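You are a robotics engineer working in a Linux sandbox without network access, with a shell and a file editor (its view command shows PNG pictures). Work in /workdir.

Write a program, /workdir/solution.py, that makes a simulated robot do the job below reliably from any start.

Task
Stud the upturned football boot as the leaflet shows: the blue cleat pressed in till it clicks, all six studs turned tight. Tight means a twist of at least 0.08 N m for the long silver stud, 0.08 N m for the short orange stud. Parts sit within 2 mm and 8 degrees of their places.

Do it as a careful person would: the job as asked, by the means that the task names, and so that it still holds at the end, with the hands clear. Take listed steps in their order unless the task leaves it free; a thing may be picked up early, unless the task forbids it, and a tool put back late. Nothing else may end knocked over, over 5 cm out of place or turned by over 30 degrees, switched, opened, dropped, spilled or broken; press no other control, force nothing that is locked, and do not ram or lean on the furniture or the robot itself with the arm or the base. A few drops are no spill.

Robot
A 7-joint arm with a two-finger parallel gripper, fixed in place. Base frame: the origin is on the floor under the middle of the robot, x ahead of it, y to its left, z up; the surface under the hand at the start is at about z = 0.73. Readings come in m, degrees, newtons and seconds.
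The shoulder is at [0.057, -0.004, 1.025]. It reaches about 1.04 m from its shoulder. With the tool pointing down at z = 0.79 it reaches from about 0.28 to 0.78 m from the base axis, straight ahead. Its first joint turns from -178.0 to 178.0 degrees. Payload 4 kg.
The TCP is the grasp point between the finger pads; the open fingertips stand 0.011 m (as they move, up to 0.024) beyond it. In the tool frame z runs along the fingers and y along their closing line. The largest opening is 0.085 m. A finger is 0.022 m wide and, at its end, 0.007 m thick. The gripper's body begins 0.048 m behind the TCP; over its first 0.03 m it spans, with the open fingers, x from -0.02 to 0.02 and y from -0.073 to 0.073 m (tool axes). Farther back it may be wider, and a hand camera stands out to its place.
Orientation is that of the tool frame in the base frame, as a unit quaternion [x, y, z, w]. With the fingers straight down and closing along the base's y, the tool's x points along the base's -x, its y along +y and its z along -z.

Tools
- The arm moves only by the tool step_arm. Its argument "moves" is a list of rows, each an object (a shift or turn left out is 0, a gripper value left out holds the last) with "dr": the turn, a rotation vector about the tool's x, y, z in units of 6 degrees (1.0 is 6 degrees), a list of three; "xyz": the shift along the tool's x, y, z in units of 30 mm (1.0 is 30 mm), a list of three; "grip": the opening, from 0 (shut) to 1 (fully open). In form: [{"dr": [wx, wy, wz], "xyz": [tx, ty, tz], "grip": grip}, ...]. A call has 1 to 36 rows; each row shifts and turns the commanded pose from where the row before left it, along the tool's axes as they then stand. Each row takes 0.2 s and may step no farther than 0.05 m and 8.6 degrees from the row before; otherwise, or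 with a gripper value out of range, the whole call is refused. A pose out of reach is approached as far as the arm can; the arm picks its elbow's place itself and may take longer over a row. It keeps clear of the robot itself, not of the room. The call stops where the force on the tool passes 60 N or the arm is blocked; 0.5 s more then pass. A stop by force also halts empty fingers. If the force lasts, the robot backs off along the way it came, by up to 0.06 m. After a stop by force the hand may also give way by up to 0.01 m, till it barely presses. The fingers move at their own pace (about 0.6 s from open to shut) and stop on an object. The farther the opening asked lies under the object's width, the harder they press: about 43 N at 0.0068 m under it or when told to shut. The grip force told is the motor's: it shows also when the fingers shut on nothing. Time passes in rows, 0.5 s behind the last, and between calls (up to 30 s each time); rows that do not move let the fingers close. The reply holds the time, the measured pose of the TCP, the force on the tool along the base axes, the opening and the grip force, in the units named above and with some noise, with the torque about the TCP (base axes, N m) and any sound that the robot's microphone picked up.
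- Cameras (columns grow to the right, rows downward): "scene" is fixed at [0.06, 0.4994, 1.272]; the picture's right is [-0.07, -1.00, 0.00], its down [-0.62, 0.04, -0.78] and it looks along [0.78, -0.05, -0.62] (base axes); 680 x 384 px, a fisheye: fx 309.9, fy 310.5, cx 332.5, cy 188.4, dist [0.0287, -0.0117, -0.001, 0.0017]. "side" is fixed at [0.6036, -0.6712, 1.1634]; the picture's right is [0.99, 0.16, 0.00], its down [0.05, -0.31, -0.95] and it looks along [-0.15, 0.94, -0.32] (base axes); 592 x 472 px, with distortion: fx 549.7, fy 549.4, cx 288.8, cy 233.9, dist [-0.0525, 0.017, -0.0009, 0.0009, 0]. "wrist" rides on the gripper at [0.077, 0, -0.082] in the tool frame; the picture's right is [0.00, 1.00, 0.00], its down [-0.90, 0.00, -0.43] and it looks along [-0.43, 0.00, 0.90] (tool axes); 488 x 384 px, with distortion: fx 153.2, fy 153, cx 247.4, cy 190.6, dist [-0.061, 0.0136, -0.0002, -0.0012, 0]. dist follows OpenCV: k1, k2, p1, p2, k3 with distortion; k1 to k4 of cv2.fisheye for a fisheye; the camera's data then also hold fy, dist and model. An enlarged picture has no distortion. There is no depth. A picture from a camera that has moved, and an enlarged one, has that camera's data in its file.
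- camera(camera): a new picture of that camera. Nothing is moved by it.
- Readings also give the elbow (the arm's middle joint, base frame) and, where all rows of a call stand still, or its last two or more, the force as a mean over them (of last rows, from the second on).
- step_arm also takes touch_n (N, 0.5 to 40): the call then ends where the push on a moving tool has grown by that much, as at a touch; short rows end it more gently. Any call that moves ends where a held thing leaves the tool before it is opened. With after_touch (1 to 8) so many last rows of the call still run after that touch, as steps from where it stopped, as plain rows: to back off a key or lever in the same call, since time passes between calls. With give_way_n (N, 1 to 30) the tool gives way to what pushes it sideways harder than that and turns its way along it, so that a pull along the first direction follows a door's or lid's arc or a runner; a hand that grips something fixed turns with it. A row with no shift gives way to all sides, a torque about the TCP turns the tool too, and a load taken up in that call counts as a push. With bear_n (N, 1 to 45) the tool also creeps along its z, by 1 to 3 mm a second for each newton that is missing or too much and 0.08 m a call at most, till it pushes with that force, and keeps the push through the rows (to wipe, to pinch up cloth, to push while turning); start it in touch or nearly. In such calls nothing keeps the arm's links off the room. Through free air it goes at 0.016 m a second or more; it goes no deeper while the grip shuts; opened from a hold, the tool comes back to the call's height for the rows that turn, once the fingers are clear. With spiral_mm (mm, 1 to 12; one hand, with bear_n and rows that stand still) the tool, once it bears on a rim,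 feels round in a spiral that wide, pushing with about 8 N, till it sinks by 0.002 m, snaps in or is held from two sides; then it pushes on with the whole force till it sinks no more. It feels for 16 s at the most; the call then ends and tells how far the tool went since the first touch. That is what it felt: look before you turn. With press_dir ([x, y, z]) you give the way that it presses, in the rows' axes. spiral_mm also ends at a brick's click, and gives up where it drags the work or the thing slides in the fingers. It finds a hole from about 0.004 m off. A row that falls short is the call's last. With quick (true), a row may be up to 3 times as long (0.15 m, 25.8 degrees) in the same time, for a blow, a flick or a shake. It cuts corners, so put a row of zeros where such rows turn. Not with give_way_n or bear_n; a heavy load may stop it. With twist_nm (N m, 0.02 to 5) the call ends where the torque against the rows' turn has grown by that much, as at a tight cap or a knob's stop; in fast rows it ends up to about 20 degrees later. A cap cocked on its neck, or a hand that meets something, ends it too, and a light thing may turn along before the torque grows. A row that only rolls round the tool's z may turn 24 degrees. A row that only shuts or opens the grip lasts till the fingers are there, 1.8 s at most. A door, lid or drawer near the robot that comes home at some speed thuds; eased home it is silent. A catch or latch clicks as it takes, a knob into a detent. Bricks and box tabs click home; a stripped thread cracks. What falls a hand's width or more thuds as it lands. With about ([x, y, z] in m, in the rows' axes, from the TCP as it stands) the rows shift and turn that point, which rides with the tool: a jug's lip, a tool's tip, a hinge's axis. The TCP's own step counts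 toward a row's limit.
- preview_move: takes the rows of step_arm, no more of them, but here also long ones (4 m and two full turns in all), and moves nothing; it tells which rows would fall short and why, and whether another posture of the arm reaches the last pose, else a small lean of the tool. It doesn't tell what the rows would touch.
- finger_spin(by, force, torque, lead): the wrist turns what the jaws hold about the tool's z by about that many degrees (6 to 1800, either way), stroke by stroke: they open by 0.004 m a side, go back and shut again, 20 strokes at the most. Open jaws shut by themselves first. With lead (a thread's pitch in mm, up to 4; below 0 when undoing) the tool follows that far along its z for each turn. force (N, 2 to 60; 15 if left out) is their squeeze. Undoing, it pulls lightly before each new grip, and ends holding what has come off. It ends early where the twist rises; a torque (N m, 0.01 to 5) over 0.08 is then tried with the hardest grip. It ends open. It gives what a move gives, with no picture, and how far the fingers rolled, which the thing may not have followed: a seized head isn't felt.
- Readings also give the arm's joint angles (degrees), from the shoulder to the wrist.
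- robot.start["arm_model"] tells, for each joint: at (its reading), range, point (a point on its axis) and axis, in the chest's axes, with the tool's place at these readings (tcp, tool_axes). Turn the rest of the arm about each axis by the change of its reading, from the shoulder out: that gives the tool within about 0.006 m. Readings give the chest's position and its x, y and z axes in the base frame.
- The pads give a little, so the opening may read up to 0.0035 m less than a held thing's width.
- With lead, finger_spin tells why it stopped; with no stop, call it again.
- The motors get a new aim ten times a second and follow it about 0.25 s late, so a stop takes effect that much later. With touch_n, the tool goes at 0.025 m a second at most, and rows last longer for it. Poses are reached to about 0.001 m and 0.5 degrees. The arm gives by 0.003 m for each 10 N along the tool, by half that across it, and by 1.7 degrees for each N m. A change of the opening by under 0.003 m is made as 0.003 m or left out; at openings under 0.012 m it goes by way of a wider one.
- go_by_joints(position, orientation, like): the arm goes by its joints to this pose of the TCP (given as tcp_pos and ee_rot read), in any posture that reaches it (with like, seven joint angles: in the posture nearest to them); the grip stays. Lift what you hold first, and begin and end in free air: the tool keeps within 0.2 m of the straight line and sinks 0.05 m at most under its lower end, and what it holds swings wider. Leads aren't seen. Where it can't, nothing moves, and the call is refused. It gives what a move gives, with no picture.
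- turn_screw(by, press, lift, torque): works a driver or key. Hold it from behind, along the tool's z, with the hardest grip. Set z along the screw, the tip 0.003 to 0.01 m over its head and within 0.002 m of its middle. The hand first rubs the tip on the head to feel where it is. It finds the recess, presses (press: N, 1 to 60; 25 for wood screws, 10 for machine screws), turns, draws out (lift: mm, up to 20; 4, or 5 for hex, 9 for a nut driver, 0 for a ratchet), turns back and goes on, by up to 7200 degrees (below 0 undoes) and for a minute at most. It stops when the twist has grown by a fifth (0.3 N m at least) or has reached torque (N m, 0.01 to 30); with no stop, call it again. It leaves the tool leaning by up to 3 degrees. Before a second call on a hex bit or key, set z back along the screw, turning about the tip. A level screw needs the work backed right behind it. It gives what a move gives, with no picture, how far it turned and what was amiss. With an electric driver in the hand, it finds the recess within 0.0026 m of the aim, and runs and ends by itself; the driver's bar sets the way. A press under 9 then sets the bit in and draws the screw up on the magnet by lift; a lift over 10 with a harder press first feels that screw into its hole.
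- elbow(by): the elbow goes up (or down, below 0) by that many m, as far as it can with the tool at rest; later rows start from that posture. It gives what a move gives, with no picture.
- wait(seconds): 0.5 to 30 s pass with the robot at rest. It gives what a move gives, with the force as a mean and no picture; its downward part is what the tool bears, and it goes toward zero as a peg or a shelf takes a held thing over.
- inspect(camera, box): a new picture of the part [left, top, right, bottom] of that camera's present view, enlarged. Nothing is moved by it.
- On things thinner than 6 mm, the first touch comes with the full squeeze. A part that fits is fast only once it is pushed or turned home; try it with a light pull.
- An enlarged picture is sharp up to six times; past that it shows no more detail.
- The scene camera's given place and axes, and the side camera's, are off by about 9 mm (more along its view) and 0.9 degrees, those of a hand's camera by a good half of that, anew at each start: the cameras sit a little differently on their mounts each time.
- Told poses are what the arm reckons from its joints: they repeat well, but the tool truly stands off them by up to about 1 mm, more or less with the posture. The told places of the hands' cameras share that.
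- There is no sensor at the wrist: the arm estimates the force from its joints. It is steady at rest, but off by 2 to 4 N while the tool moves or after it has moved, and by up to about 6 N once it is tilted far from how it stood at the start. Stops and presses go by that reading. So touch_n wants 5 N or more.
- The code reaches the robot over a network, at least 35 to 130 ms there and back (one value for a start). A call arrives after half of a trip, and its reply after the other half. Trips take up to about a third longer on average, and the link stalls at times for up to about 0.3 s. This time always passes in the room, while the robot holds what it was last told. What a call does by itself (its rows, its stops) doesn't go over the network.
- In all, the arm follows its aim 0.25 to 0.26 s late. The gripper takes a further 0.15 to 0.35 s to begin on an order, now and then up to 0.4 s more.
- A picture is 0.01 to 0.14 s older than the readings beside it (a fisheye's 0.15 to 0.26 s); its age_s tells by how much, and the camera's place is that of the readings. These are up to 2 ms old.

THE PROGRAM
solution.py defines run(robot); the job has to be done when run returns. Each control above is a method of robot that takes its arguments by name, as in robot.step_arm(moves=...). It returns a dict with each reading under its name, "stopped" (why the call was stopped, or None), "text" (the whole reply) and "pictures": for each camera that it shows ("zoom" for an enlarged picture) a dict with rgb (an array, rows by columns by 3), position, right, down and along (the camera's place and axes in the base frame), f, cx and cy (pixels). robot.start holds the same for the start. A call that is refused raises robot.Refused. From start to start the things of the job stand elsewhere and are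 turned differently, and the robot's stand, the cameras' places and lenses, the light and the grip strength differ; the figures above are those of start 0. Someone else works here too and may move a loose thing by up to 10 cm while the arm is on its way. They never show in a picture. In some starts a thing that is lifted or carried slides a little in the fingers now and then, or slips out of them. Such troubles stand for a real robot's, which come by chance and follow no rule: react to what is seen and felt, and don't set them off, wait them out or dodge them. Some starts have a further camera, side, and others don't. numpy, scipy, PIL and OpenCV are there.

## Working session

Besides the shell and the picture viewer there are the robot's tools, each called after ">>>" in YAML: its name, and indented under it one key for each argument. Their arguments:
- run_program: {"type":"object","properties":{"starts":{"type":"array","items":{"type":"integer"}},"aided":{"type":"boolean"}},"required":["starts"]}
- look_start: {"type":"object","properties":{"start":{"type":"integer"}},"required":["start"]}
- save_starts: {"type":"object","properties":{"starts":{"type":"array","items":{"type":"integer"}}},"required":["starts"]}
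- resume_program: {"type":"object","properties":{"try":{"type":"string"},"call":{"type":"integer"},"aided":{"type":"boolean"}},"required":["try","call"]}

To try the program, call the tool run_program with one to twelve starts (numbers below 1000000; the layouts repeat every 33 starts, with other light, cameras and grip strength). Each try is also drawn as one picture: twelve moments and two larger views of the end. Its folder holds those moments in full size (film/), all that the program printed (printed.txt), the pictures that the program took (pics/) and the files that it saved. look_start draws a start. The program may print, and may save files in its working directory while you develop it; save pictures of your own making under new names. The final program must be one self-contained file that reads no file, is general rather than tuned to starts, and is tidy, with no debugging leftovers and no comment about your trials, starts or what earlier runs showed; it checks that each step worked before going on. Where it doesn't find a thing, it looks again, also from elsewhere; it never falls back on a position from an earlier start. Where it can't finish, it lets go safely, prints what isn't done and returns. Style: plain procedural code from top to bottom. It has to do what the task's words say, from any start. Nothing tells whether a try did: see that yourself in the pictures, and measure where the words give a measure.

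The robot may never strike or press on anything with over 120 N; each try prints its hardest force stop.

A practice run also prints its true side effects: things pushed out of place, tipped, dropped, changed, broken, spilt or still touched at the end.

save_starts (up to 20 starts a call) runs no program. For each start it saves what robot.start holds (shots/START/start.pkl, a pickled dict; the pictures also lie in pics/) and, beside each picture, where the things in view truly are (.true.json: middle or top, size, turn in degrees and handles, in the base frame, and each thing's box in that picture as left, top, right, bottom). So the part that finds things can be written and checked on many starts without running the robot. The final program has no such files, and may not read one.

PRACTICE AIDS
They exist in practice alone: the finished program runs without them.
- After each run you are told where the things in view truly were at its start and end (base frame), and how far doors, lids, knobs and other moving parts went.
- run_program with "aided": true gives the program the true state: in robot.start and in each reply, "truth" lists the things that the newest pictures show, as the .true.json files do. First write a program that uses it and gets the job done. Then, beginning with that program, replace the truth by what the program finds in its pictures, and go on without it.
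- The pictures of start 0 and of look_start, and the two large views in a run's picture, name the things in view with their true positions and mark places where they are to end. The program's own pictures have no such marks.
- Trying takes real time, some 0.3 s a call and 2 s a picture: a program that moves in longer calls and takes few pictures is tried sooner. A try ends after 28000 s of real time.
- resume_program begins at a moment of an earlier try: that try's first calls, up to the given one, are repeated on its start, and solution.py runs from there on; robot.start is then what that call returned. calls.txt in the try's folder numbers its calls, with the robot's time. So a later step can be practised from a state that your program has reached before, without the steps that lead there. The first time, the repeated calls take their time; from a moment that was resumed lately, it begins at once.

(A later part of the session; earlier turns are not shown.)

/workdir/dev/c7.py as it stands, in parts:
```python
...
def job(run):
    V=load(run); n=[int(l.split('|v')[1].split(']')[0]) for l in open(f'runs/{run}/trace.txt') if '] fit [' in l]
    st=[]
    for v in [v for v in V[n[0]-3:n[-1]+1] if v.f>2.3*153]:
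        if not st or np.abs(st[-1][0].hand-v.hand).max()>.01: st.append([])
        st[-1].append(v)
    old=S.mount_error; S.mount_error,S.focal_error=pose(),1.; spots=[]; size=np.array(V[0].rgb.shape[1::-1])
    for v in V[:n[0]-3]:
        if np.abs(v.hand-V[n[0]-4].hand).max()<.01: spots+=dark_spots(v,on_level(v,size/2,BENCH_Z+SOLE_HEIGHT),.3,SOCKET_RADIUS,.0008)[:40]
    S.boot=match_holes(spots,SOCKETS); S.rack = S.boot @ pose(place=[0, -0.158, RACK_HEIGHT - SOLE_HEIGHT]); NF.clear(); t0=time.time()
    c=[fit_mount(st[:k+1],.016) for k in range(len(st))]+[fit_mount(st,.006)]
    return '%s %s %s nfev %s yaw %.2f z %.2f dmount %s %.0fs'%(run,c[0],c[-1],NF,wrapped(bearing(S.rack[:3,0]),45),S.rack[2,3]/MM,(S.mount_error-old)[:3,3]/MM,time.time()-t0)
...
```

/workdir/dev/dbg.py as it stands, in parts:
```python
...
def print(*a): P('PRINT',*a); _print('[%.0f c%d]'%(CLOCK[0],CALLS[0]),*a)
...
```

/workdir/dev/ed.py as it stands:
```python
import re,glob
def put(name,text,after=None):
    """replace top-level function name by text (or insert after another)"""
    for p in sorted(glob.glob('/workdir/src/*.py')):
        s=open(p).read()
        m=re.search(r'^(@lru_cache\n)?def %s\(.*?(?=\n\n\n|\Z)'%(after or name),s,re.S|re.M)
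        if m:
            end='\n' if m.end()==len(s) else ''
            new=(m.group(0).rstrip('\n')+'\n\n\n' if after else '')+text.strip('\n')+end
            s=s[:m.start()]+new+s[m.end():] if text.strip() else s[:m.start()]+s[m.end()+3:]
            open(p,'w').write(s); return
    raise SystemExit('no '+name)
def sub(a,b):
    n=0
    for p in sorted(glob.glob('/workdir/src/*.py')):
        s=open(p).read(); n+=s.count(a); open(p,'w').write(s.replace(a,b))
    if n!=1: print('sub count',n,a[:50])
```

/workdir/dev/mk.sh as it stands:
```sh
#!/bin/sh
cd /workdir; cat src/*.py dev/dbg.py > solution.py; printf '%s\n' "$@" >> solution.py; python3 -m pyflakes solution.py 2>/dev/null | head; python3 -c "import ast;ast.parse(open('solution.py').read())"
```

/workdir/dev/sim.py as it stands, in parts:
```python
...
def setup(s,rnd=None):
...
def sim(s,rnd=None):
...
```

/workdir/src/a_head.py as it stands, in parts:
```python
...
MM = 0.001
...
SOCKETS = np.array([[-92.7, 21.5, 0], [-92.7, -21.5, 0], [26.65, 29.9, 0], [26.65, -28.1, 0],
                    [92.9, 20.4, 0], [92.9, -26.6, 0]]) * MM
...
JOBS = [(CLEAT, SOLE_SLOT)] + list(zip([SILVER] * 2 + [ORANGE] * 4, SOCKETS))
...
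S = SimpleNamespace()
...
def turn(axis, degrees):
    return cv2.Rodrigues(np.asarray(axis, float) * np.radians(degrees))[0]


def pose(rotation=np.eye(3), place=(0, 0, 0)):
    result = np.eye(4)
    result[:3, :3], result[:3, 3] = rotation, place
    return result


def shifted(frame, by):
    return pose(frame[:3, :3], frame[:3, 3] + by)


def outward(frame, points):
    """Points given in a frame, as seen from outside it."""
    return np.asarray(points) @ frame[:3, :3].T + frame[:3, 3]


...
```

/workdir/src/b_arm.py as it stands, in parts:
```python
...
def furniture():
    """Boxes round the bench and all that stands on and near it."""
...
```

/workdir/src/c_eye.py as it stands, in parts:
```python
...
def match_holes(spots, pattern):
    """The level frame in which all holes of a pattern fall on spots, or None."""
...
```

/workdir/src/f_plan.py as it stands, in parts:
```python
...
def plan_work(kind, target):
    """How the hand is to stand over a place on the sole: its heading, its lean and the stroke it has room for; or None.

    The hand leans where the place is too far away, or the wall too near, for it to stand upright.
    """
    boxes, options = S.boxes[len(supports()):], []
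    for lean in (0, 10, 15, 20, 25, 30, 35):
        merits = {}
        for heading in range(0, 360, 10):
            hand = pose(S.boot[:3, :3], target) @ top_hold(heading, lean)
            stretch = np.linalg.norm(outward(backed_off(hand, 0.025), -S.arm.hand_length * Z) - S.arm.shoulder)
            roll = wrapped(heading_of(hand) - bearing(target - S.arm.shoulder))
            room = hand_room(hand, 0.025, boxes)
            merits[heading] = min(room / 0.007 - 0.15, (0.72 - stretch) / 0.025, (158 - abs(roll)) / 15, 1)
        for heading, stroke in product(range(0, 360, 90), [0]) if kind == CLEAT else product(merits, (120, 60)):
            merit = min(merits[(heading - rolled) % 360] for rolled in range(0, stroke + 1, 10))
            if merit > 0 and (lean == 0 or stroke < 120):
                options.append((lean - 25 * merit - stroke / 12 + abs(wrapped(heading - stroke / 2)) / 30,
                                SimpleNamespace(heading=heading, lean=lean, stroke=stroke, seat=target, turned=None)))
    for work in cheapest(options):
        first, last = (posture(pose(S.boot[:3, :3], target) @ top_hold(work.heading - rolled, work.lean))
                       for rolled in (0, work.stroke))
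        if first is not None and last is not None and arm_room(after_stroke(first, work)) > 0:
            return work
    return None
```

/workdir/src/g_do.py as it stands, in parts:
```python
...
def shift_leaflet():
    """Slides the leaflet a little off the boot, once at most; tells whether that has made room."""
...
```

```bash
cd /workdir && export OMP_NUM_THREADS=1 && cat > dev/q4.py <<'E'
__name__='x'
exec(open('/workdir/dev/sim.py').read())
from multiprocessing import Pool
cv2.setNumThreads(1)
def job(s):
    out=[]; rng=np.random.default_rng(s); t0=time.time()
    res=[collections.Counter() for _ in JOBS]
    for k in range(int(sys.argv[2])):
        setup(s)
        d=pose(turn(Z,rng.normal()*.1),np.r_[rng.uniform(-2,2,2),rng.uniform(-1,1)]*MM)
        S.rack=S.rack@d; S.boot=S.rack@pose(place=[0,.158,.117])
        S.leaflet=pose(turn(Z,rng.uniform(-3,3))@S.leaflet[:3,:3],S.leaflet[:3,3]+np.r_[rng.uniform(-7,7,2),0]*MM); S.boxes=furniture()
        for j,(kind,target) in enumerate(JOBS):
            was=S.leaflet_shifted
            w=plan_work(kind,outward(S.boot,target)) or shift_leaflet() and plan_work(kind,outward(S.boot,target))
            res[j][('s'*(S.leaflet_shifted and not was))+(str(w.lean) if w else 'FAIL')]+=1
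    return '%d '%s+' | '.join(','.join('%s:%d'%kv for kv in r.items()) for r in res)+' %.0fs'%(time.time()-t0)
job.__module__='__main__'
for r in Pool(2).imap(job,eval(sys.argv[1])): print(r,flush=True)
E
timeout 570 python3 dev/q4.py "range(33)" 4
```

```text
0 0:4 | 0:4 | 0:4 | 0:4 | 0:4 | 0:4 | 0:4 15s
1 0:4 | 0:4 | 0:4 | 0:4 | 0:4 | 0:4 | 0:4 15s
2 10:4 | 0:4 | 0:4 | 25:4 | 0:4 | 20:4 | 10:4 15s
3 0:4 | 30:1,0:3 | 0:4 | 0:4 | 0:4 | 0:4 | 0:4 15s
4 0:4 | 0:4 | 0:4 | 0:4 | 0:4 | 0:4 | 0:4 15s
5 10:4 | 30:2,0:2 | 0:4 | 25:4 | 0:4 | 20:4 | 10:4 16s
6 0:4 | 0:4 | 0:4 | 0:4 | 0:4 | 0:4 | 0:4 15s
7 0:4 | 0:4 | 0:4 | 0:4 | 0:4 | 0:3,10:1 | 0:4 15s
8 0:4 | 0:4 | 0:4 | 0:4 | 0:4 | 0:4 | 0:4 16s
9 0:4 | 0:3,30:1 | 0:4 | 0:4 | 0:4 | 0:4 | 0:4 16s
10 0:4 | 0:3,30:1 | 0:4 | 0:4 | 0:4 | 0:4 | 0:4 15s
11 10:4 | 0:4 | 0:4 | 0:4 | 0:4 | 20:4 | 0:4 15s
12 0:4 | 0:4 | 0:4 | 0:4 | 0:4 | 0:2,15:2 | 0:4 15s
13 10:4 | 0:4 | 0:4 | 25:4 | 0:4 | 20:4 | 10:4 15s
14 15:4 | s35:2,s30:1,s25:1 | 0:4 | 25:4 | 10:4 | 20:4 | 15:4 19s
15 0:4 | 0:4 | 0:4 | 0:4 | 0:4 | 0:4 | 0:4 16s
16 0:4 | 0:4 | 0:4 | 0:4 | 0:4 | 0:4 | 0:4 16s
17 0:4 | 0:4 | 0:4 | 0:4 | 0:4 | 0:4 | 0:4 15s
18 10:4 | 0:4 | 0:4 | 25:4 | 0:4 | 20:4 | 10:4 15s
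19 0:4 | 20:4 | 15:4 | 0:3,25:1 | 0:4 | 0:4 | 0:4 15s
20 0:4 | 0:4 | 0:4 | 0:4 | 0:4 | 0:4 | 0:4 16s
21 10:4 | 0:4 | 0:4 | 25:4 | 0:4 | 20:4 | 10:4 15s
22 0:4 | 0:4 | 0:4 | 0:4 | 0:4 | 15:4 | 0:4 15s
23 0:4 | 0:4 | 0:4 | 0:4 | 0:4 | 0:4 | 0:4 15s
24 10:4 | 0:4 | 0:4 | 25:4 | 0:4 | 20:4 | 10:4 16s
25 10:4 | 0:2,30:2 | 0:4 | 25:4 | 0:4 | 20:4 | 10:4 15s
26 0:4 | 0:1,30:1,35:2 | 0:4 | 0:4 | 0:4 | 0:4 | 0:4 16s
27 0:4 | 20:4 | 10:4 | 25:4 | 0:4 | 0:4 | 0:4 15s
28 0:4 | 0:4 | 0:4 | 0:4 | 0:4 | 10:4 | 0:4 15s
29 10:4 | 0:4 | 0:4 | 25:4 | 0:4 | 20:4 | 10:4 15s
30 0:4 | 0:4 | 0:4 | 0:4 | 0:4 | 0:4 | 0:4 15s
31 0:4 | 35:1,30:3 | 0:4 | 0:4 | 0:4 | 0:4 | 0:4 16s
32 0:4 | 20:3,30:1 | 10:3,15:1 | 25:4 | 0:4 | 0:4 | 0:4 15s
```

```bash
cd /workdir && export OMP_NUM_THREADS=1 && python3 - <<'E'
exec(open('/workdir/dev/ed.py').read())
sub("for lean in (0, 10, 15, 20, 25, 30, 35):\n        merits = {}\n        for heading in range(0, 360, 10):","for lean in (0, 10, 15, 20, 25, 30, 35, 40):\n        merits = {}\n        for heading in range(0, 360, 5):")
sub("for rolled in range(0, stroke + 1, 10))","for rolled in range(0, stroke + 1, 5))")
E
sed -i 's/rng=np.random.default_rng(s); t0/rng=np.random.default_rng(s); s%=33; t0/' dev/q4.py
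timeout 570 python3 dev/q4.py "[14,47,26,31]" 14
```

```text
14 15:14 | 40:5,s30:3,s25:2,s35:3,s40:1 | 25:3,0:11 | 25:14 | 10:14 | 20:13,25:1 | 15:14 145s
14 15:14 | s25:2,40:1,35:3,s35:7,s30:1 | 0:13,25:1 | 25:14 | 10:14 | 20:14 | 15:14 146s
26 0:14 | 0:9,30:3,35:2 | 0:14 | 0:14 | 0:14 | 0:14 | 0:14 124s
31 0:14 | 35:6,30:8 | 0:14 | 0:14 | 0:14 | 0:14 | 0:14 122s
```

```bash
cd /workdir && export OMP_NUM_THREADS=1 && python3 - <<'E'
s=open('dev/c7.py').read()
s=s.replace("S.boot=match_holes(spots,SOCKETS); S.rack","B=match_holes(spots,SOCKETS); S.boot=shifted(S.boot,np.array([.006,-.006,0])) if B is None else B; S.rack")
open('dev/c7.py','w').write(s)
E
timeout 570 python3 dev/c7.py
```

```text
051_start128 [8. 6.] [35. 15.] nfev [21, 14, 12, 10, 10, 8, 8] yaw 0.10 z 746.10 dmount [ 0.15  0.16 -0.45] 2s
051_start129 [8. 6.] [35. 16.] nfev [23, 25, 11, 9, 10, 10, 8] yaw -0.14 z 745.99 dmount [-0.3   0.19  0.25] 3s
051_start130 [8. 6.] [35. 15.] nfev [21, 10, 9, 7, 8, 7, 8] yaw -0.05 z 746.02 dmount [ 0.21 -0.15 -0.27] 2s
051_start131 [8. 6.] [35. 16.] nfev [24, 19, 10, 7, 7, 8, 9] yaw -0.11 z 746.00 dmount [ 0.   -0.18 -0.09] 3s
051_start132 [8. 6.] [35. 16.] nfev [25, 19, 9, 11, 7, 12, 9] yaw 0.12 z 745.98 dmount [-0.22  0.19  0.64] 3s
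051_start133 [8. 6.] [35. 15.] nfev [25, 20, 8, 8, 10, 9, 9] yaw -0.07 z 745.93 dmount [-0.24  0.11  0.07] 2s
051_start134 [7. 6.] [29. 15.] nfev [16, 12, 11, 9, 9, 10, 11] yaw 0.30 z 746.16 dmount [0.36 0.35 0.74] 2s
051_start135 [8. 6.] [34. 15.] nfev [27, 18, 9, 7, 8, 10, 7] yaw -0.24 z 745.97 dmount [ 0.09 -0.11 -0.1 ] 2s
051_start136 [8. 6.] [36. 16.] nfev [22, 25, 9, 8, 7, 7, 9] yaw -0.15 z 746.04 dmount [ 0.03 -0.21  0.32] 2s
051_start138 [8. 6.] [35. 15.] nfev [18, 16, 10, 7, 8, 8, 9] yaw -0.07 z 746.07 dmount [-0.21  0.1   0.26] 2s
051_start139 [8. 6.] [36. 16.] nfev [22, 18, 9, 10, 10, 8, 9] yaw 0.03 z 746.13 dmount [-0.1  -0.19 -0.77] 2s
051_start140 [8. 6.] [35. 15.] nfev [28, 20, 13, 11, 10, 10, 10] yaw -0.21 z 746.05 dmount [-0.   -0.22  0.35] 2s
052_start131 [8. 6.] [35. 16.] nfev [23, 23, 12, 9, 10, 11, 9] yaw -0.05 z 745.81 dmount [ 0.17 -0.15 -0.36] 2s
052_start134 [7. 6.] [29. 15.] nfev [15, 15, 16, 9, 11, 9, 10] yaw 0.30 z 746.23 dmount [0.4 0.1 1. ] 2s
052_start141 [8. 6.] [35. 15.] nfev [32, 18, 16, 13, 13, 14, 17] yaw -0.37 z 746.72 dmount [-0.11  0.16 -3.  ] 3s
052_start142 [8. 6.] [35. 15.] nfev [26, 21, 11, 6, 8, 9, 7] yaw 0.11 z 746.27 dmount [ 0.11 -0.12  0.75] 2s
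052_start143 [8. 6.] [35. 15.] nfev [30, 23, 7, 7, 8, 10, 9] yaw 0.18 z 745.94 dmount [ 0.14 -0.02 -0.46] 2s
052_start144 [8. 6.] [35. 16.] nfev [25, 19, 8, 8, 9, 8, 6] yaw -0.08 z 746.05 dmount [-0.06 -0.02  0.22] 2s
052_start145 [8. 6.] [34. 15.] nfev [24, 24, 10, 8, 9, 9, 10] yaw -0.07 z 746.22 dmount [ 0.13 -0.17  0.59] 2s
052_start146 [8. 6.] [35. 15.] nfev [21, 16, 13, 10, 9, 12, 12] yaw 0.16 z 746.09 dmount [-0.08  0.01 -0.86] 3s
052_start147 [8. 6.] [36. 16.] nfev [24, 25, 10, 9, 10, 11, 8] yaw -0.11 z 746.15 dmount [-0.18  0.05 -0.85] 3s
052_start149 [8. 6.] [36. 16.] nfev [25, 20, 8, 9, 6, 8, 7] yaw 0.10 z 746.07 dmount [ 0.24  0.16 -0.07] 2s
052_start150 [8. 6.] [35. 15.] nfev [40, 19, 13, 10, 10, 11, 9] yaw -0.04 z 746.12 dmount [0.32 0.24 0.31] 2s
052_start151 [8. 6.] [36. 17.] nfev [24, 22, 9, 10, 8, 8, 8] yaw 0.04 z 746.13 dmount [-0.02  0.09  0.02] 2s
```

```bash
cd /workdir && sh dev/mk.sh "_pw=plan_work" "def plan_work(kind,target):" "    global cheapest" "    c=cheapest" "    if len(S.fitted)==1: cheapest=lambda o:c([(k-100*(w.lean==40),w) for k,w in o])" "    try: return _pw(kind,target)" "    finally: cheapest=c" "short(lambda w:w.lean>=35)" && tail -9 solution.py
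```

```text
        stud=standing_part(kind,work); expect(stud is not None,'did not stay in socket'); return stud
_pw=plan_work
def plan_work(kind,target):
    global cheapest
    c=cheapest
    if len(S.fitted)==1: cheapest=lambda o:c([(k-100*(w.lean==40),w) for k,w in o])
    try: return _pw(kind,target)
    finally: cheapest=c
short(lambda w:w.lean>=35)
```

>>> run_program:
  starts: [141,146,163,179]
  aided: true

```text
start 141: the program ran to its end; ended at 1896 s after 1012 calls; force stops 0; side effects: none; picture: runs/053_start141/film.png
truly, at the start (base frame, m): blue centre cleat middle [0.728, 0.052, 0.736], turned 63.0 degrees; long silver stud middle [0.552, 0.062, 0.738], turned -151.0 degrees; long silver stud middle [0.486, 0.119, 0.738], turned -148.0 degrees; short orange stud middle [0.637, -0.014, 0.738], turned 1.0 degrees; short orange stud middle [0.317, 0.25, 0.738], turned -135.0 degrees; short orange stud middle [0.551, -0.068, 0.738], turned -107.0 degrees; short orange stud middle [0.441, 0.059, 0.738], turned 21.0 degrees; boot leaflet middle [0.306, 0.461, 0.863], turned -43.0 degrees; yellow sneaker middle [0.008, 0.714, 1.038], turned -135.0 degrees
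truly, at the end (base frame, m): blue centre cleat middle [0.62, 0.149, 0.866], turned 134.0 degrees; long silver stud middle [0.53, 0.272, 0.874], turned -124.0 degrees; long silver stud middle [0.442, 0.175, 0.74], turned 108.0 degrees; short orange stud middle [0.637, -0.014, 0.738], turned 1.0 degrees; short orange stud middle [0.317, 0.25, 0.738], turned -135.0 degrees; short orange stud middle [0.551, -0.068, 0.738], turned -107.0 degrees; short orange stud middle [0.441, 0.059, 0.738], turned 21.0 degrees; boot leaflet middle [0.306, 0.461, 0.863], turned -43.0 degrees
[328 c227] Setback: the long silver stud slipped out of the fingers.
[443 c304] Setback: the socket is not seen to be free.
[593 c376] Setback: the socket is not seen to be free.
[733 c447] Setback: the socket is not seen to be free.
[889 c523] Setback: the socket is not seen to be free.
[1027 c592] Setback: the socket is not seen to be free.
[1046 c596] Setback: the arm was stopped on its way: the held thing left the tool; the commanded pose is now the measured one.
[1218 c688] Setback: the socket is not seen to be free.
[1393 c767] Setback: the socket is not seen to be free.
[1534 c837] Setback: the socket is not seen to be free.
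[1646 c905] Setback: the socket is not seen to be free.
[1864 c1002] Setback: the socket is not seen to be free.
[1896 c1012] Not done, still to be fitted: long silver stud, long silver stud, short orange stud, short orange stud, short orange stud, short orange stud.
end t=1896 real=1427 calls=1012 views=305 fitted=1

start 146: the program ran to its end; ended at 1407 s after 941 calls; force stops 0; side effects: none; picture: runs/053_start146/film.png
truly, at the start (base frame, m): blue centre cleat middle [0.615, 0.076, 0.736], turned -124.0 degrees; long silver stud middle [0.556, 0.144, 0.738], turned 14.0 degrees; long silver stud middle [0.651, 0.05, 0.738], turned -51.0 degrees; short orange stud middle [0.719, -0.023, 0.738], turned -133.0 degrees; short orange stud middle [0.468, 0.296, 0.738], turned 97.0 degrees; short orange stud middle [0.702, 0.171, 0.738], turned 60.0 degrees; short orange stud middle [0.733, 0.026, 0.738], turned 155.0 degrees; boot leaflet middle [0.471, 0.509, 0.863], turned -49.0 degrees
truly, at the end (base frame, m): blue centre cleat middle [0.762, 0.22, 0.866], turned 135.0 degrees; long silver stud middle [0.671, 0.342, 0.87], turned -166.0 degrees; long silver stud middle [0.641, 0.312, 0.874], turned 136.0 degrees; short orange stud middle [0.801, 0.21, 0.872], turned 126.0 degrees; short orange stud middle [0.761, 0.264, 0.872], turned 180.0 degrees; short orange stud middle [0.72, 0.223, 0.872], turned 175.0 degrees; short orange stud middle [0.768, 0.177, 0.872], turned 126.0 degrees; black heel tip middle [0.842, -0.021, 0.745], turned 45.0 degrees; black heel tip middle [0.889, 0.026, 0.745], turned 45.0 degrees
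[959 c675] Setback: the short orange stud is not where it was seen.
[1407 c941] The cleat is in and the studs are tight.
end t=1407 real=971 calls=941 views=173 fitted=7

start 163: the program ran to its end; ended at 1251 s after 900 calls; force stops 0; side effects: none; picture: runs/053_start163/film.png
truly, at the start (base frame, m): blue centre cleat middle [0.542, 0.155, 0.736], turned 0.0 degrees; long silver stud middle [0.407, 0.249, 0.738], turned 101.0 degrees; long silver stud middle [0.521, 0.215, 0.738], turned -101.0 degrees; short orange stud middle [0.325, 0.231, 0.738], turned -8.0 degrees; short orange stud middle [0.599, 0.118, 0.738], turned -126.0 degrees; short orange stud middle [0.607, -0.032, 0.738], turned -57.0 degrees; short orange stud middle [0.653, -0.026, 0.738], turned 69.0 degrees; boot leaflet middle [0.369, 0.481, 0.863], turned -43.0 degrees
truly, at the end (base frame, m): blue centre cleat middle [0.656, 0.184, 0.866], turned 135.0 degrees; long silver stud middle [0.565, 0.307, 0.87], turned -160.0 degrees; long silver stud middle [0.534, 0.277, 0.874], turned -169.0 degrees; short orange stud middle [0.614, 0.188, 0.872], turned 105.0 degrees; short orange stud middle [0.662, 0.142, 0.872], turned 109.0 degrees; short orange stud middle [0.655, 0.229, 0.872], turned 175.0 degrees; short orange stud middle [0.695, 0.175, 0.872], turned -175.0 degrees; black heel tip middle [0.736, -0.056, 0.745], turned 45.0 degrees
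[1251 c900] The cleat is in and the studs are tight.
end t=1251 real=871 calls=900 views=195 fitted=7

start 179: the program ran to its end; ended at 1254 s after 848 calls; force stops 0; side effects: none; picture: runs/053_start179/film.png
truly, at the start (base frame, m): blue centre cleat middle [0.615, 0.076, 0.736], turned -124.0 degrees; long silver stud middle [0.556, 0.144, 0.738], turned 14.0 degrees; long silver stud middle [0.651, 0.05, 0.738], turned -51.0 degrees; short orange stud middle [0.719, -0.023, 0.738], turned -133.0 degrees; short orange stud middle [0.468, 0.296, 0.738], turned 97.0 degrees; short orange stud middle [0.702, 0.171, 0.738], turned 60.0 degrees; short orange stud middle [0.733, 0.026, 0.738], turned 155.0 degrees
truly, at the end (base frame, m): blue centre cleat middle [0.762, 0.22, 0.866], turned 136.0 degrees; long silver stud middle [0.671, 0.342, 0.87], turned -164.0 degrees; long silver stud middle [0.641, 0.312, 0.874], turned 135.0 degrees; short orange stud middle [0.72, 0.223, 0.872], turned 115.0 degrees; short orange stud middle [0.761, 0.264, 0.872], turned -179.0 degrees; short orange stud middle [0.801, 0.21, 0.872], turned 136.0 degrees; short orange stud middle [0.768, 0.177, 0.872], turned 126.0 degrees; black heel tip middle [0.842, -0.021, 0.745], turned 45.0 degrees; black heel tip middle [0.889, 0.026, 0.745], turned 45.0 degrees
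[1254 c848] The cleat is in and the studs are tight.
end t=1254 real=885 calls=848 views=148 fitted=7
```

```bash
cd /workdir && cp dev/final_v1.txt solution.py; cat dev/tr.sh; sh dev/tr.sh 053_start141 190 310 230 | head -90; grep -h "work n\|ran " runs/053_start1{46,63,79}/trace.txt | grep -v "lean=[012]" | cut -c1-150
```

```text
#!/bin/sh
# usage: tr.sh run from_call to_call [width]
awk -F'|' -v a=$2 -v b=$3 '{c=substr($3,2)+0; if(c>=a&&c<=b) print}' /workdir/runs/$1/trace.txt | grep -v -e '] @' -e '> stops so far: [0-9]* F' -e 'settle miss' -e '] fit \[' | cut -d'|' -f3- | sed -e 's/array//g' -e 's/  */ /g' | cut -c1-${4:-170}
c190|v71] sole miss [-0.61 -1.38 0. ]
c193|v71] touch -1.57 off [ 0.22 -0.44] (130, 40, 0)
c201|v71] touch 0.39 off [-0.81 -0. ] (130, 40, 0)
c204|v71] touch 0.47 off [5.58 6.14] (130, 41, 1)
c208|v71] touch 0.19 off [-0.71 -0.17] (130, 40, 0)
c211|v71] touch 0.36 off [5.64 6.04] (130, 40, 1)
c215|v71] touch 0.21 off [-1.82 -0.41] (130, 40, 0)
c219|v71] touch 0.27 off [-0.09 -1.58] (130, 40, 0)
c224|v71] touch 0.87 off [0.02 0.6 ] (130, 40, 0)
c225|v71] > stopped in row 1: the held thing left the tool; the commanded pose is now the measured one F [-0.6, 1.8, -1.1]
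c227|v71] PRINT Setback: the long silver stud slipped out of the fingers.
c235|v72] leaflet [-174.03 63.83 -14.59]
c237|v74] identify orange [166. -48. -8.] o(165.9,-46.4,-8.0)t90b-62/1.27 TRUE ('orange', ([ 0.18, -2.92, 0.67]), 90)
c238|v75] identify orange [ -2. -30. -8.] o(-2.6,-34.4,-8.0)t90b65/1.01 TRUE ('orange', ([ 0.28, -1.62, 0.67]), 90)
c239|v76] identify silver [-25. -68. -8.] None TRUE None
c240|v77] identify silver [-124. -67. -8.] None TRUE None
c241|v78] identify silver [-167. 146. -8.] None TRUE None
c242|v79] identify silver [-13. 41. -8.] s(-12.9,40.6,-8.0)t90b-102/0.91 TRUE ('silver', ([ 1.38, -1.62, 0.67]), 90)
c243|v80] identify orange [183. 53. -8.] o(189.0,52.8,-8.0)t90b46/1.30 TRUE ('orange', ([ 0.98, -3.52, 0.67]), 90)
c247|v82] identify orange [-225. 11. -8.] o(-225.4,13.0,-8.0)t90b-89/1.11 TRUE ('orange', ([ 1.35, -0.87, 0.67]), 90)
c248|v83] identify silver [-226. -68. -8.] None TRUE None
c249|v84] identify silver [-127. -68. -8.] None TRUE None
c253|v86] identify silver [ 96. -67. -8.] None TRUE None
c254|v87] identify silver [ -8. -66. -8.] None TRUE None
c254|v87] survey o(189.0,52.8,-8.0)t90b46/1.30 o(165.9,-46.4,-8.0)t90b-62/1.27 o(-225.4,13.0,-8.0)t90b-89/1.11 o(-2.6,-34.4,-8.0)t90b65/1.01 s(-12.9,40.6,-8.0)t90b-102/0.91
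c254|v87] move take s(-12.9,40.6,-8.0)t90b-102/0.91 (-103, 0, 0) False False
c258|v88] identify silver [-13. 41. -8.] s(-15.3,41.7,-8.0)t90b-102/1.40 TRUE ('silver', ([0.38, 0.88, 0.67]), 90)
c264|v88] pick None w18.4
c266|v89] held w18.4 prior [-3.79 0. -6.16] a90 fit [-3.87 0.53 -6.23] a90 1.35 free [-3.88 0.54 -6.44] a91 1.41 TRUE (([-3.12, -0.16, -5.2 ]), 90, 90)
c271|v90] held w18.4 prior [-3.87 -0. -6.23] a90 fit [-4.17 0.45 -6.5 ] a90 1.40 free [-4.24 0.45 -6.56] a91 1.44 TRUE (([-6.2 , 0.86, -7.13]), 1, 0)
c278|v90] touch -3.64 off [0.39 0.1 ] (105, 90, 0)
c279|v90] in -3.84 off [0.39 0. ]
c283|v91] identify silver [46. -0. 6.] s(46.0,2.4,6.5)t0b45/1.01 TRUE ('silver', ([0.59, 2.68, 1.17]), 0)
c283|v91] move take s(46.0,2.4,6.5)t0b45/1.01 (134, 40, 0) False False
c291|v92] identify silver [46. 2. 6.] s(48.1,-0.2,6.5)t0b45/1.94 TRUE ('silver', ([ 0.19, -0.62, 1.17]), 0)
c291|v92] move take s(48.1,-0.2,6.5)t0b45/1.01 (135, 40, 0) False False
c295|v93] identify silver [48. -0. 6.] s(47.8,-0.4,6.5)t0b45/1.90 TRUE ('silver', ([-0.11, -0.62, 1.17]), 0)
c299|v93] pick None w16.0
c303|v94] held w16.0 prior [-7.67 -0. -3.03] a40 fit [-7.59 0.44 -2.96] a40 1.31 free [-7.59 0.44 -2.96] a40 1.31 TRUE (([-7.25, 0.95, -1.55]), 0, 0)
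c304|v95] PRINT Setback: the socket is not seen to be free.
c309|v95] > stopped in row 24: the force on the tool changed by as much as was asked; the commanded pose now lies on the row's line, as far along as the tool got F [0.7, 0.1, 1.3]
[ 144| 207|c146|v44] work namespace(heading=150, lean=40, stroke=60, seat=array([0.67, 0.34, 0.86]), turned=None)
[ 443| 667|c476|v65] ran 2120 total 2180
[ 451| 682|c486|v66] ran 20 total 2200
[ 122| 166|c125|v50] work namespace(heading=155, lean=40, stroke=60, seat=array([0.56, 0.31, 0.86]), turned=None)
[ 432| 636|c468|v77] ran 2121 total 2181
[ 438| 648|c478|v78] ran 20 total 2200
[ 135| 187|c133|v46] work namespace(heading=150, lean=40, stroke=60, seat=array([0.67, 0.34, 0.86]), turned=None)
[ 424| 622|c450|v65] ran 2120 total 2180
[ 432| 638|c461|v66] ran 20 total 2200
```

```bash
cd /workdir && sh dev/tr.sh 053_start141 0 200 230 | grep -v "None TRUE None"; echo; grep -h "bench" runs/052_start141/trace.txt; grep -h "sole miss" runs/05[123]*/trace.txt | awk '{print}' | sed 's/.*sole miss//' | tr -d '[]' | awk '{printf "%.1f ", sqrt($1*$1+$2*$2)}'
```

```text
c16|v11] leaflet [-170. 66. -14.]
c38|v22] bench [ 4.6 -1.04 11.93] [-0.61 0.01 0.39] 1.0001 rack [467.55 79.69 746.67] -45.32 boot [ -0.1 158.07 116.82] -45.36
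c38|v22] work namespace(heading=0, lean=0, stroke=0, seat=([0.62, 0.15, 0.86]), turned=None)
c43|v23] leaflet [-174.03 63.83 -14.59]
c45|v25] identify orange [167. -48. -8.] o(166.1,-46.5,-8.0)t90b-62/1.26 TRUE ('orange', ([ 0.28, -3.12, 0.67]), 90)
c46|v26] identify orange [ -2. -30. -8.] o(-2.3,-34.3,-8.0)t90b65/1.02 TRUE ('orange', ([ 0.58, -1.82, 0.67]), 90)
c49|v29] identify silver [76. 49. -8.] s(74.4,46.6,-8.0)t90b-106/1.02 TRUE ('silver', ([ 0.98, -2.42, 0.67]), 90)
c50|v30] identify silver [-12. 42. -8.] s(-12.5,40.5,-8.0)t90b-103/0.91 TRUE ('silver', ([ 1.58, -1.92, 0.67]), 90)
c52|v32] identify orange [184. 53. -8.] o(189.2,52.8,-8.0)t90b46/1.32 TRUE ('orange', ([ 1.18, -3.72, 0.67]), 90)
c56|v34] identify orange [-225. 11. -8.] o(-225.0,13.0,-8.0)t90b-89/1.16 TRUE ('orange', ([ 1.65, -1.17, 0.67]), 90)
c64|v40] identify cleat [206. 158. -8.] c(205.4,165.2,-10.2)t90b18/1.56 TRUE ('centre', ([ 1.48, -2.19, 0.49]), 90)
c64|v40] survey c(205.4,165.2,-10.2)t90b18/1.56 o(189.2,52.8,-8.0)t90b46/1.32 o(166.1,-46.5,-8.0)t90b-62/1.26 o(-225.0,13.0,-8.0)t90b-89/1.16 s(74.4,46.6,-8.0)t90b-106/1.02 o(-2.3,-34.3,-8.0)t90b65/1.02 s(-12.5,40.5,-8.0)t90b-103/
c64|v40] move take c(205.4,165.2,-10.2)t90b18/1.56 (19, -8, 0) False False
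c68|v41] identify cleat [205. 165. -10.] c(202.4,166.2,-10.2)t90b17/1.37 TRUE ('centre', ([-0.01, 0.6 , 0.49]), 90)
c72|v41] pick None w20.8
c74|v42] held w20.8 prior [-11.38 -0. -1.36] a82 fit [-11.3 0.29 -1.3 ] a82 1.37 free [-11.24 0.29 -1.44] a82 1.40 TRUE (([-11.49, 1.45, -1.06]), 90, 90)
c80|v43] held w20.8 prior [-11.3 0. -1.3] a82 fit [-10.85 0.44 -0.9 ] a82 1.31 free [-10.96 0.45 -0.83] a81 1.39 TRUE (([-14.03, 1.58, 0.05]), 1, 0)
c82|v43] touch -3.74 off [0.09 0.22] (90, 82, 0)
c83|v43] in -3.67 off [0.17 0.32]
c87|v44] identify cleat [138. 0. 2.] c(137.6,2.4,2.5)t0b45/1.14 TRUE ('centre', ([-0.02, 2.56, 1.14]), 0)
c87|v44] move take c(137.6,2.4,2.5)t0b45/1.14 (-1, 0, 0) False False
c93|v45] identify cleat [138. 2. 2.] c(139.3,0.6,2.5)t0b45/1.27 TRUE ('centre', ([-0.12, 0.06, 1.14]), 0)
c97|v45] pick None w12.0
c101|v46] held w12.0 prior [-0.39 -0. -0.34] a-0 fit [-0.79 0.41 -0.65] a-0 1.28 free [-1.8 0.69 -0.92] a22 1.36 TRUE (([-0.04, 0.84, 0.6 ]), 0, 0)
c104|v47] touch -3.81 off [0.1 0.1] (0, 0, 0)
c105|v47] in -5.41 off [0.6 0.4]
c110|v48] standing 14 {'name': 'blue centre cleat', 'centre': [0.621, 0.149, 0.867], 'size': [0.021, 0.012, 0.019], 'yaw': 135.0, 'tilt': 0, 'foot_top_z': [0.857, 0.876]}
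c121|v48] > heard: snap F [-3.3, -1.2, 15.0]
c122|v48] pressed True
c122|v48] work namespace(heading=130, lean=40, stroke=60, seat=([0.53, 0.27, 0.86]), turned=None)
c126|v49] leaflet [-174.03 63.83 -14.59]
c128|v51] identify orange [167. -49. -8.] o(166.0,-46.6,-8.0)t90b-62/1.29 TRUE ('orange', ([ 0.18, -3.12, 0.67]), 90)
c129|v52] identify orange [ -2. -30. -8.] o(-2.3,-34.4,-8.0)t90b65/1.03 TRUE ('orange', ([ 0.48, -1.92, 0.67]), 90)
c132|v55] identify silver [76. 48. -8.] s(74.2,46.6,-8.0)t90b-106/1.01 TRUE ('silver', ([ 0.88, -2.32, 0.67]), 90)
c133|v56] identify silver [-13. 41. -8.] s(-12.6,40.5,-8.0)t90b-102/0.88 TRUE ('silver', ([ 1.48, -1.92, 0.67]), 90)
c135|v58] identify orange [184. 54. -8.] o(189.2,52.8,-8.0)t90b46/1.32 TRUE ('orange', ([ 1.08, -3.72, 0.67]), 90)
c139|v60] identify orange [-225. 11. -8.] o(-225.1,13.0,-8.0)t90b-89/1.17 TRUE ('orange', ([ 1.55, -1.07, 0.67]), 90)
c141|v62] survey o(189.2,52.8,-8.0)t90b46/1.32 o(166.0,-46.6,-8.0)t90b-62/1.29 o(-225.1,13.0,-8.0)t90b-89/1.17 o(-2.3,-34.4,-8.0)t90b65/1.03 s(74.2,46.6,-8.0)t90b-106/1.01 s(-12.6,40.5,-8.0)t90b-102/0.88
c141|v62] move take s(74.2,46.6,-8.0)t90b-106/1.01 (-106, 0, 0) False False
c145|v63] identify silver [74. 47. -8.] s(71.5,48.7,-8.0)t90b-106/1.38 TRUE ('silver', ([0.48, 1.08, 0.67]), 90)
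c145|v63] move take s(71.5,48.7,-8.0)t90b-106/1.01 (-106, -4, 0) False False
c149|v64] identify silver [72. 49. -8.] s(71.4,48.4,-8.0)t90b-106/1.42 TRUE ('silver', ([0.18, 0.98, 0.67]), 90)
c153|v64] pick None w18.4
c155|v65] held w18.4 prior [-4.28 -0. -5.44] a86 fit [-4.43 0.5 -5.57] a86 1.28 free [-4.38 0.51 -5.72] a87 1.38 TRUE (([-3.83, -0.24, -5.09]), 90, 90)
c160|v66] held w18.4 prior [-4.43 0. -5.57] a86 fit [-4.5 0.51 -5.64] a86 1.42 free [-4.45 0.51 -5.78] a87 1.44 TRUE (([-7.18, 0.98, -5.43]), 1, 0)
c162|v66] touch -3.68 off [0.18 0.09] (90, 86, 0)
c163|v66] in -3.77 off [0.08 0.08]
c167|v67] identify silver [46. -0. 6.] s(46.3,1.4,6.5)t0b45/1.10 TRUE ('silver', ([1.09, 1.78, 1.17]), 0)
c167|v67] move take s(46.3,1.4,6.5)t0b45/1.10 (120, 40, 0) False False
c172|v68] identify silver [46. 1. 6.] s(43.7,-0.6,6.5)t0b45/1.75 TRUE ('silver', ([-2.11, 2.18, 1.17]), 0)
c172|v68] move take s(43.7,-0.6,6.5)t0b45/1.10 (120, 40, 0) False False
c176|v69] identify silver [44. -1. 6.] s(43.9,-0.4,6.5)t0b45/1.70 TRUE ('silver', ([-1.91, 2.18, 1.17]), 0)
c180|v69] pick None w16.0
c181|v69] REFUSED go_by_joints it found no way there; nothing moved
c183|v69] REFUSED go_by_joints it found no way there; nothing moved
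c189|v70] held w16.0 prior [-7.58 -0. -2.31] a40 fit [-7.58 0.16 -2.31] a40 1.31 free [-7.57 0.15 -2.29] a40 1.32 TRUE (([-6.47, 0.29, -3.2 ]), 1, 0)
c190|v71] sole miss [-0.61 -1.38 0. ]
c193|v71] touch -1.57 off [ 0.22 -0.44] (130, 40, 0)

[  32|  45|c38|v22] bench [ 4.68 -1.23 15.04] [-0.45 -0.21  1.45] 0.9974 rack [467.83  79.96 744.05] -46.39 boot [  0.05 158.21 116.61] -46.46
0.4 0.4 0.4 0.2 0.3 0.3 0.2 0.3 0.4 0.1 0.4 0.4 0.6 0.4 0.3 0.5 0.5 0.6 0.6 0.5 0.8 0.8 0.7 0.9 0.9 0.7 0.8 0.6 0.7 0.5 0.8 1.0 0.6 0.6 0.9 0.7 0.9 1.0 0.9 0.8 0.8 0.6 0.1 0.5 0.3 0.2 0.2 0.4 0.1 0.2 0.4 0.2 0.3 0.3 0.6 0.6 0.3 0.3 0.3 0.3 0.8 0.6 0.8 0.6 1.3 1.1 0.6 0.5 0.6 0.8 0.6 0.7 2.3 2.0 1.8 1.2 1.7 1.1 0.6 0.3 0.5 0.5 0.3 0.2 0.5 0.2 0.4 0.4 0.4 0.5 0.6 0.8 0.5 0.7 0.7 0.8 0.5 0.2 0.4 0.4 0.5 0.6 0.3 0.6 0.6 0.6 0.7 0.3 0.3 0.4 0.4 0.4 0.6 0.4 0.8 0.4 0.1 0.3 0.1 0.2 0.4 0.4 0.2 0.1 0.3 0.4 1.5 0.7 0.6 0.8 0.5 0.5 0.4 0.4 0.4 0.3 0.4 0.4 0.4 1.0 0.6 0.6 0.2 0.6 0.7 
```

```bash
cd /workdir && awk -F'|' '{c=substr($3,2)+0; if(c>=186&&c<=230) print}' runs/053_start141/trace.txt | cut -c1-200; sed -n 188,228p runs/053_start141/calls.txt | cut -c1-200
```

```text
[ 204| 282|c189|v70] held w16.0 prior [-7.58 -0.   -2.31] a40 fit [-7.58  0.16 -2.31] a40 1.31 free [-7.57  0.15 -2.29] a40 1.32 TRUE (array([-6.47,  0.29, -3.2 ]), 1, 0)
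[ 204| 282|c190|v71] sole miss [-0.61 -1.38  0.  ]
[ 207| 287|c193|v71] touch -1.57 off [ 0.22 -0.44] (130, 40, 0)
[ 211| 293|c200|v71] settle miss [ 1.13 -0.14 -0.48]
[ 213| 295|c201|v71] touch 0.39 off [-0.81 -0.  ] (130, 40, 0)
[ 215| 297|c203|v71] settle miss [ 5.46  6.05 -2.5 ]
[ 217| 299|c204|v71] touch 0.47 off [5.58 6.14] (130, 41, 1)
[ 221| 302|c207|v71] settle miss [-0.71 -0.24 -2.85]
[ 223| 304|c208|v71] touch 0.19 off [-0.71 -0.17] (130, 40, 0)
[ 225| 306|c210|v71] settle miss [ 5.59  6.   -2.62]
[ 227| 308|c211|v71] touch 0.36 off [5.64 6.04] (130, 40, 1)
[ 230| 311|c214|v71] settle miss [-1.73 -0.4  -2.86]
[ 232| 313|c215|v71] touch 0.21 off [-1.82 -0.41] (130, 40, 0)
[ 235| 316|c218|v71] settle miss [-0.02 -1.5  -2.81]
[ 237| 318|c219|v71] touch 0.27 off [-0.09 -1.58] (130, 40, 0)
[ 242| 324|c224|v71] touch 0.87 off [0.02 0.6 ] (130, 40, 0)
[ 243| 325|c225|v71]    > stopped in row 1: the held thing left the tool; the commanded pose is now the measured one F [-0.6, 1.8, -1.1]
[ 244| 326|c226|v71] settle miss [ 2.66 -2.12  5.7 ]
[ 245| 328|c227|v71] PRINT Setback: the long silver stud slipped out of the fingers.
188 282.1 s inspect
189 283.6 s step_arm
190 284.4 s step_arm
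191 286.6 s step_arm
192 287.4 s step_arm
193 288.6 s step_arm
194 289.4 s step_arm
195 290.2 s step_arm
196 291.1 s step_arm
197 292.0 s step_arm
198 292.8 s step_arm
199 295.1 s step_arm
200 295.9 s step_arm
201 296.9 s step_arm
202 299.1 s step_arm
203 300.1 s step_arm
204 301.1 s step_arm
205 302.0 s step_arm
206 304.2 s step_arm
207 305.1 s step_arm
208 306.1 s step_arm
209 308.3 s step_arm
210 309.1 s step_arm
211 310.2 s step_arm
212 311.0 s step_arm
213 313.2 s step_arm
214 314.1 s step_arm
215 314.9 s step_arm
216 315.7 s step_arm
217 317.9 s step_arm
218 318.7 s step_arm
219 319.6 s step_arm
220 320.4 s step_arm
221 321.3 s step_arm
222 323.5 s step_arm
223 324.6 s step_arm
224 325.8 s step_arm
225 328.0 s step_arm
226 328.9 s step_arm
227 330.6 s step_arm
228 332.8 s step_arm
```

```bash
cd /workdir && grep -h "PRINT" runs/0[2-5]*/trace.txt | sed 's/.*PRINT//; s/blue cleat\|long silver stud\|short orange stud/X/g' | cut -c1-90 | sort | uniq -c | sort -rn; grep "survey.*,1[12][0-9]\.[0-9])" runs/*/trace.txt | cut -c1-250 | head; cat runs/04[67]*/printed.txt | sort | uniq -c
```

```text
     37  The cleat is in and the studs are tight.
     29  Setback: the X is not where it was seen.
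     26  The cleat is in and all six studs are tight.
     25  Setback: the hand cannot get at a X.
     25  Setback: no loose X was found.
     17  Setback: the fingers missed the X.
     16  Setback: there is no way to the boot.
     10  Setback: the socket is not seen to be free.
     10  Setback: the cleat did not click in.
     10  Setback: no X could be stood up.
      9  Setback: the arm was stopped on its way: the held thing left the tool; the commanded pose
      9  Setback: the X has slid too far in the fingers.
      6  Setback: the X sits askew in the fingers.
      6  Not done, still to be fitted: X, X, X, X, X, X, X.
      4  Setback: the hand was stopped while turning: stopped in row 3: the held thing left the to
      3  Setback: the X did not go into its hole.
      2  Setback: there is no way to the X.
      2  Setback: the X slipped out of the fingers.
      2  Setback: the X did not stay where it was put.
      2  Not done, still to be fitted: X.
      2  Not done, still to be fitted: X, X, X, X, X, X.
      1  Stopped: there is no room for the hand over the place of the X.
      1  Setback: the fingers met something on their way down.
      1  Setback: the cleat did not stay in its slot.
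      1  Setback: the arm was stopped on its way: the force on the tool passed its limit at 66 N (
      1  Setback: the arm was stopped on its way: the arm was blocked (hand on something outside);
      1  Setback: the arm was stopped on its way: stopped in row 9: the held thing left the tool; 
      1  Setback: the arm was stopped on its way: stopped in row 19: the held thing left the tool;
      1  Not done, still to be fitted: X, X, X, X.
      1  Not done, still to be fitted: X, X, X, X, X.
runs/022_start14/trace.txt:[ 841| 516|c287|v122] survey c(58.0,153.4,122.8)t90b-90/1.39 o(200.0,-44.8,-8.0)t90b-87/1.31 o(-203.4,3.1,-8.0)t90b142/1.24 o(50.0,80.8,-8.0)t90b104/1.18 s(99.6,-41.0,-8.0)t90b-5/1.02 s(-137.5,122.0,-8.0)t90b0/0.97 o(174.2,
runs/049_start123/trace.txt:[ 415| 283|c205|v118] survey c(59.6,156.2,122.3)t90b-90/1.60 o(133.9,0.6,4.0)t0b44/1.32 o(-152.4,85.9,-8.0)t90b-41/1.16 o(-100.0,80.4,-8.0)t90b-45/1.12 o(-137.9,51.0,-8.0)t90b-55/1.12 s(-0.3,-44.3,-8.0)t90b16/0.90 s(-216.3
      5 Setback: no loose long silver stud was found.
      1 Setback: the blue cleat is not where it was seen.
      1 Setback: the hand cannot get at a long silver stud.
      1 Setback: the long silver stud is not where it was seen.
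      7 Setback: there is no way to the boot.
     16 The cleat is in and the studs are tight.
```

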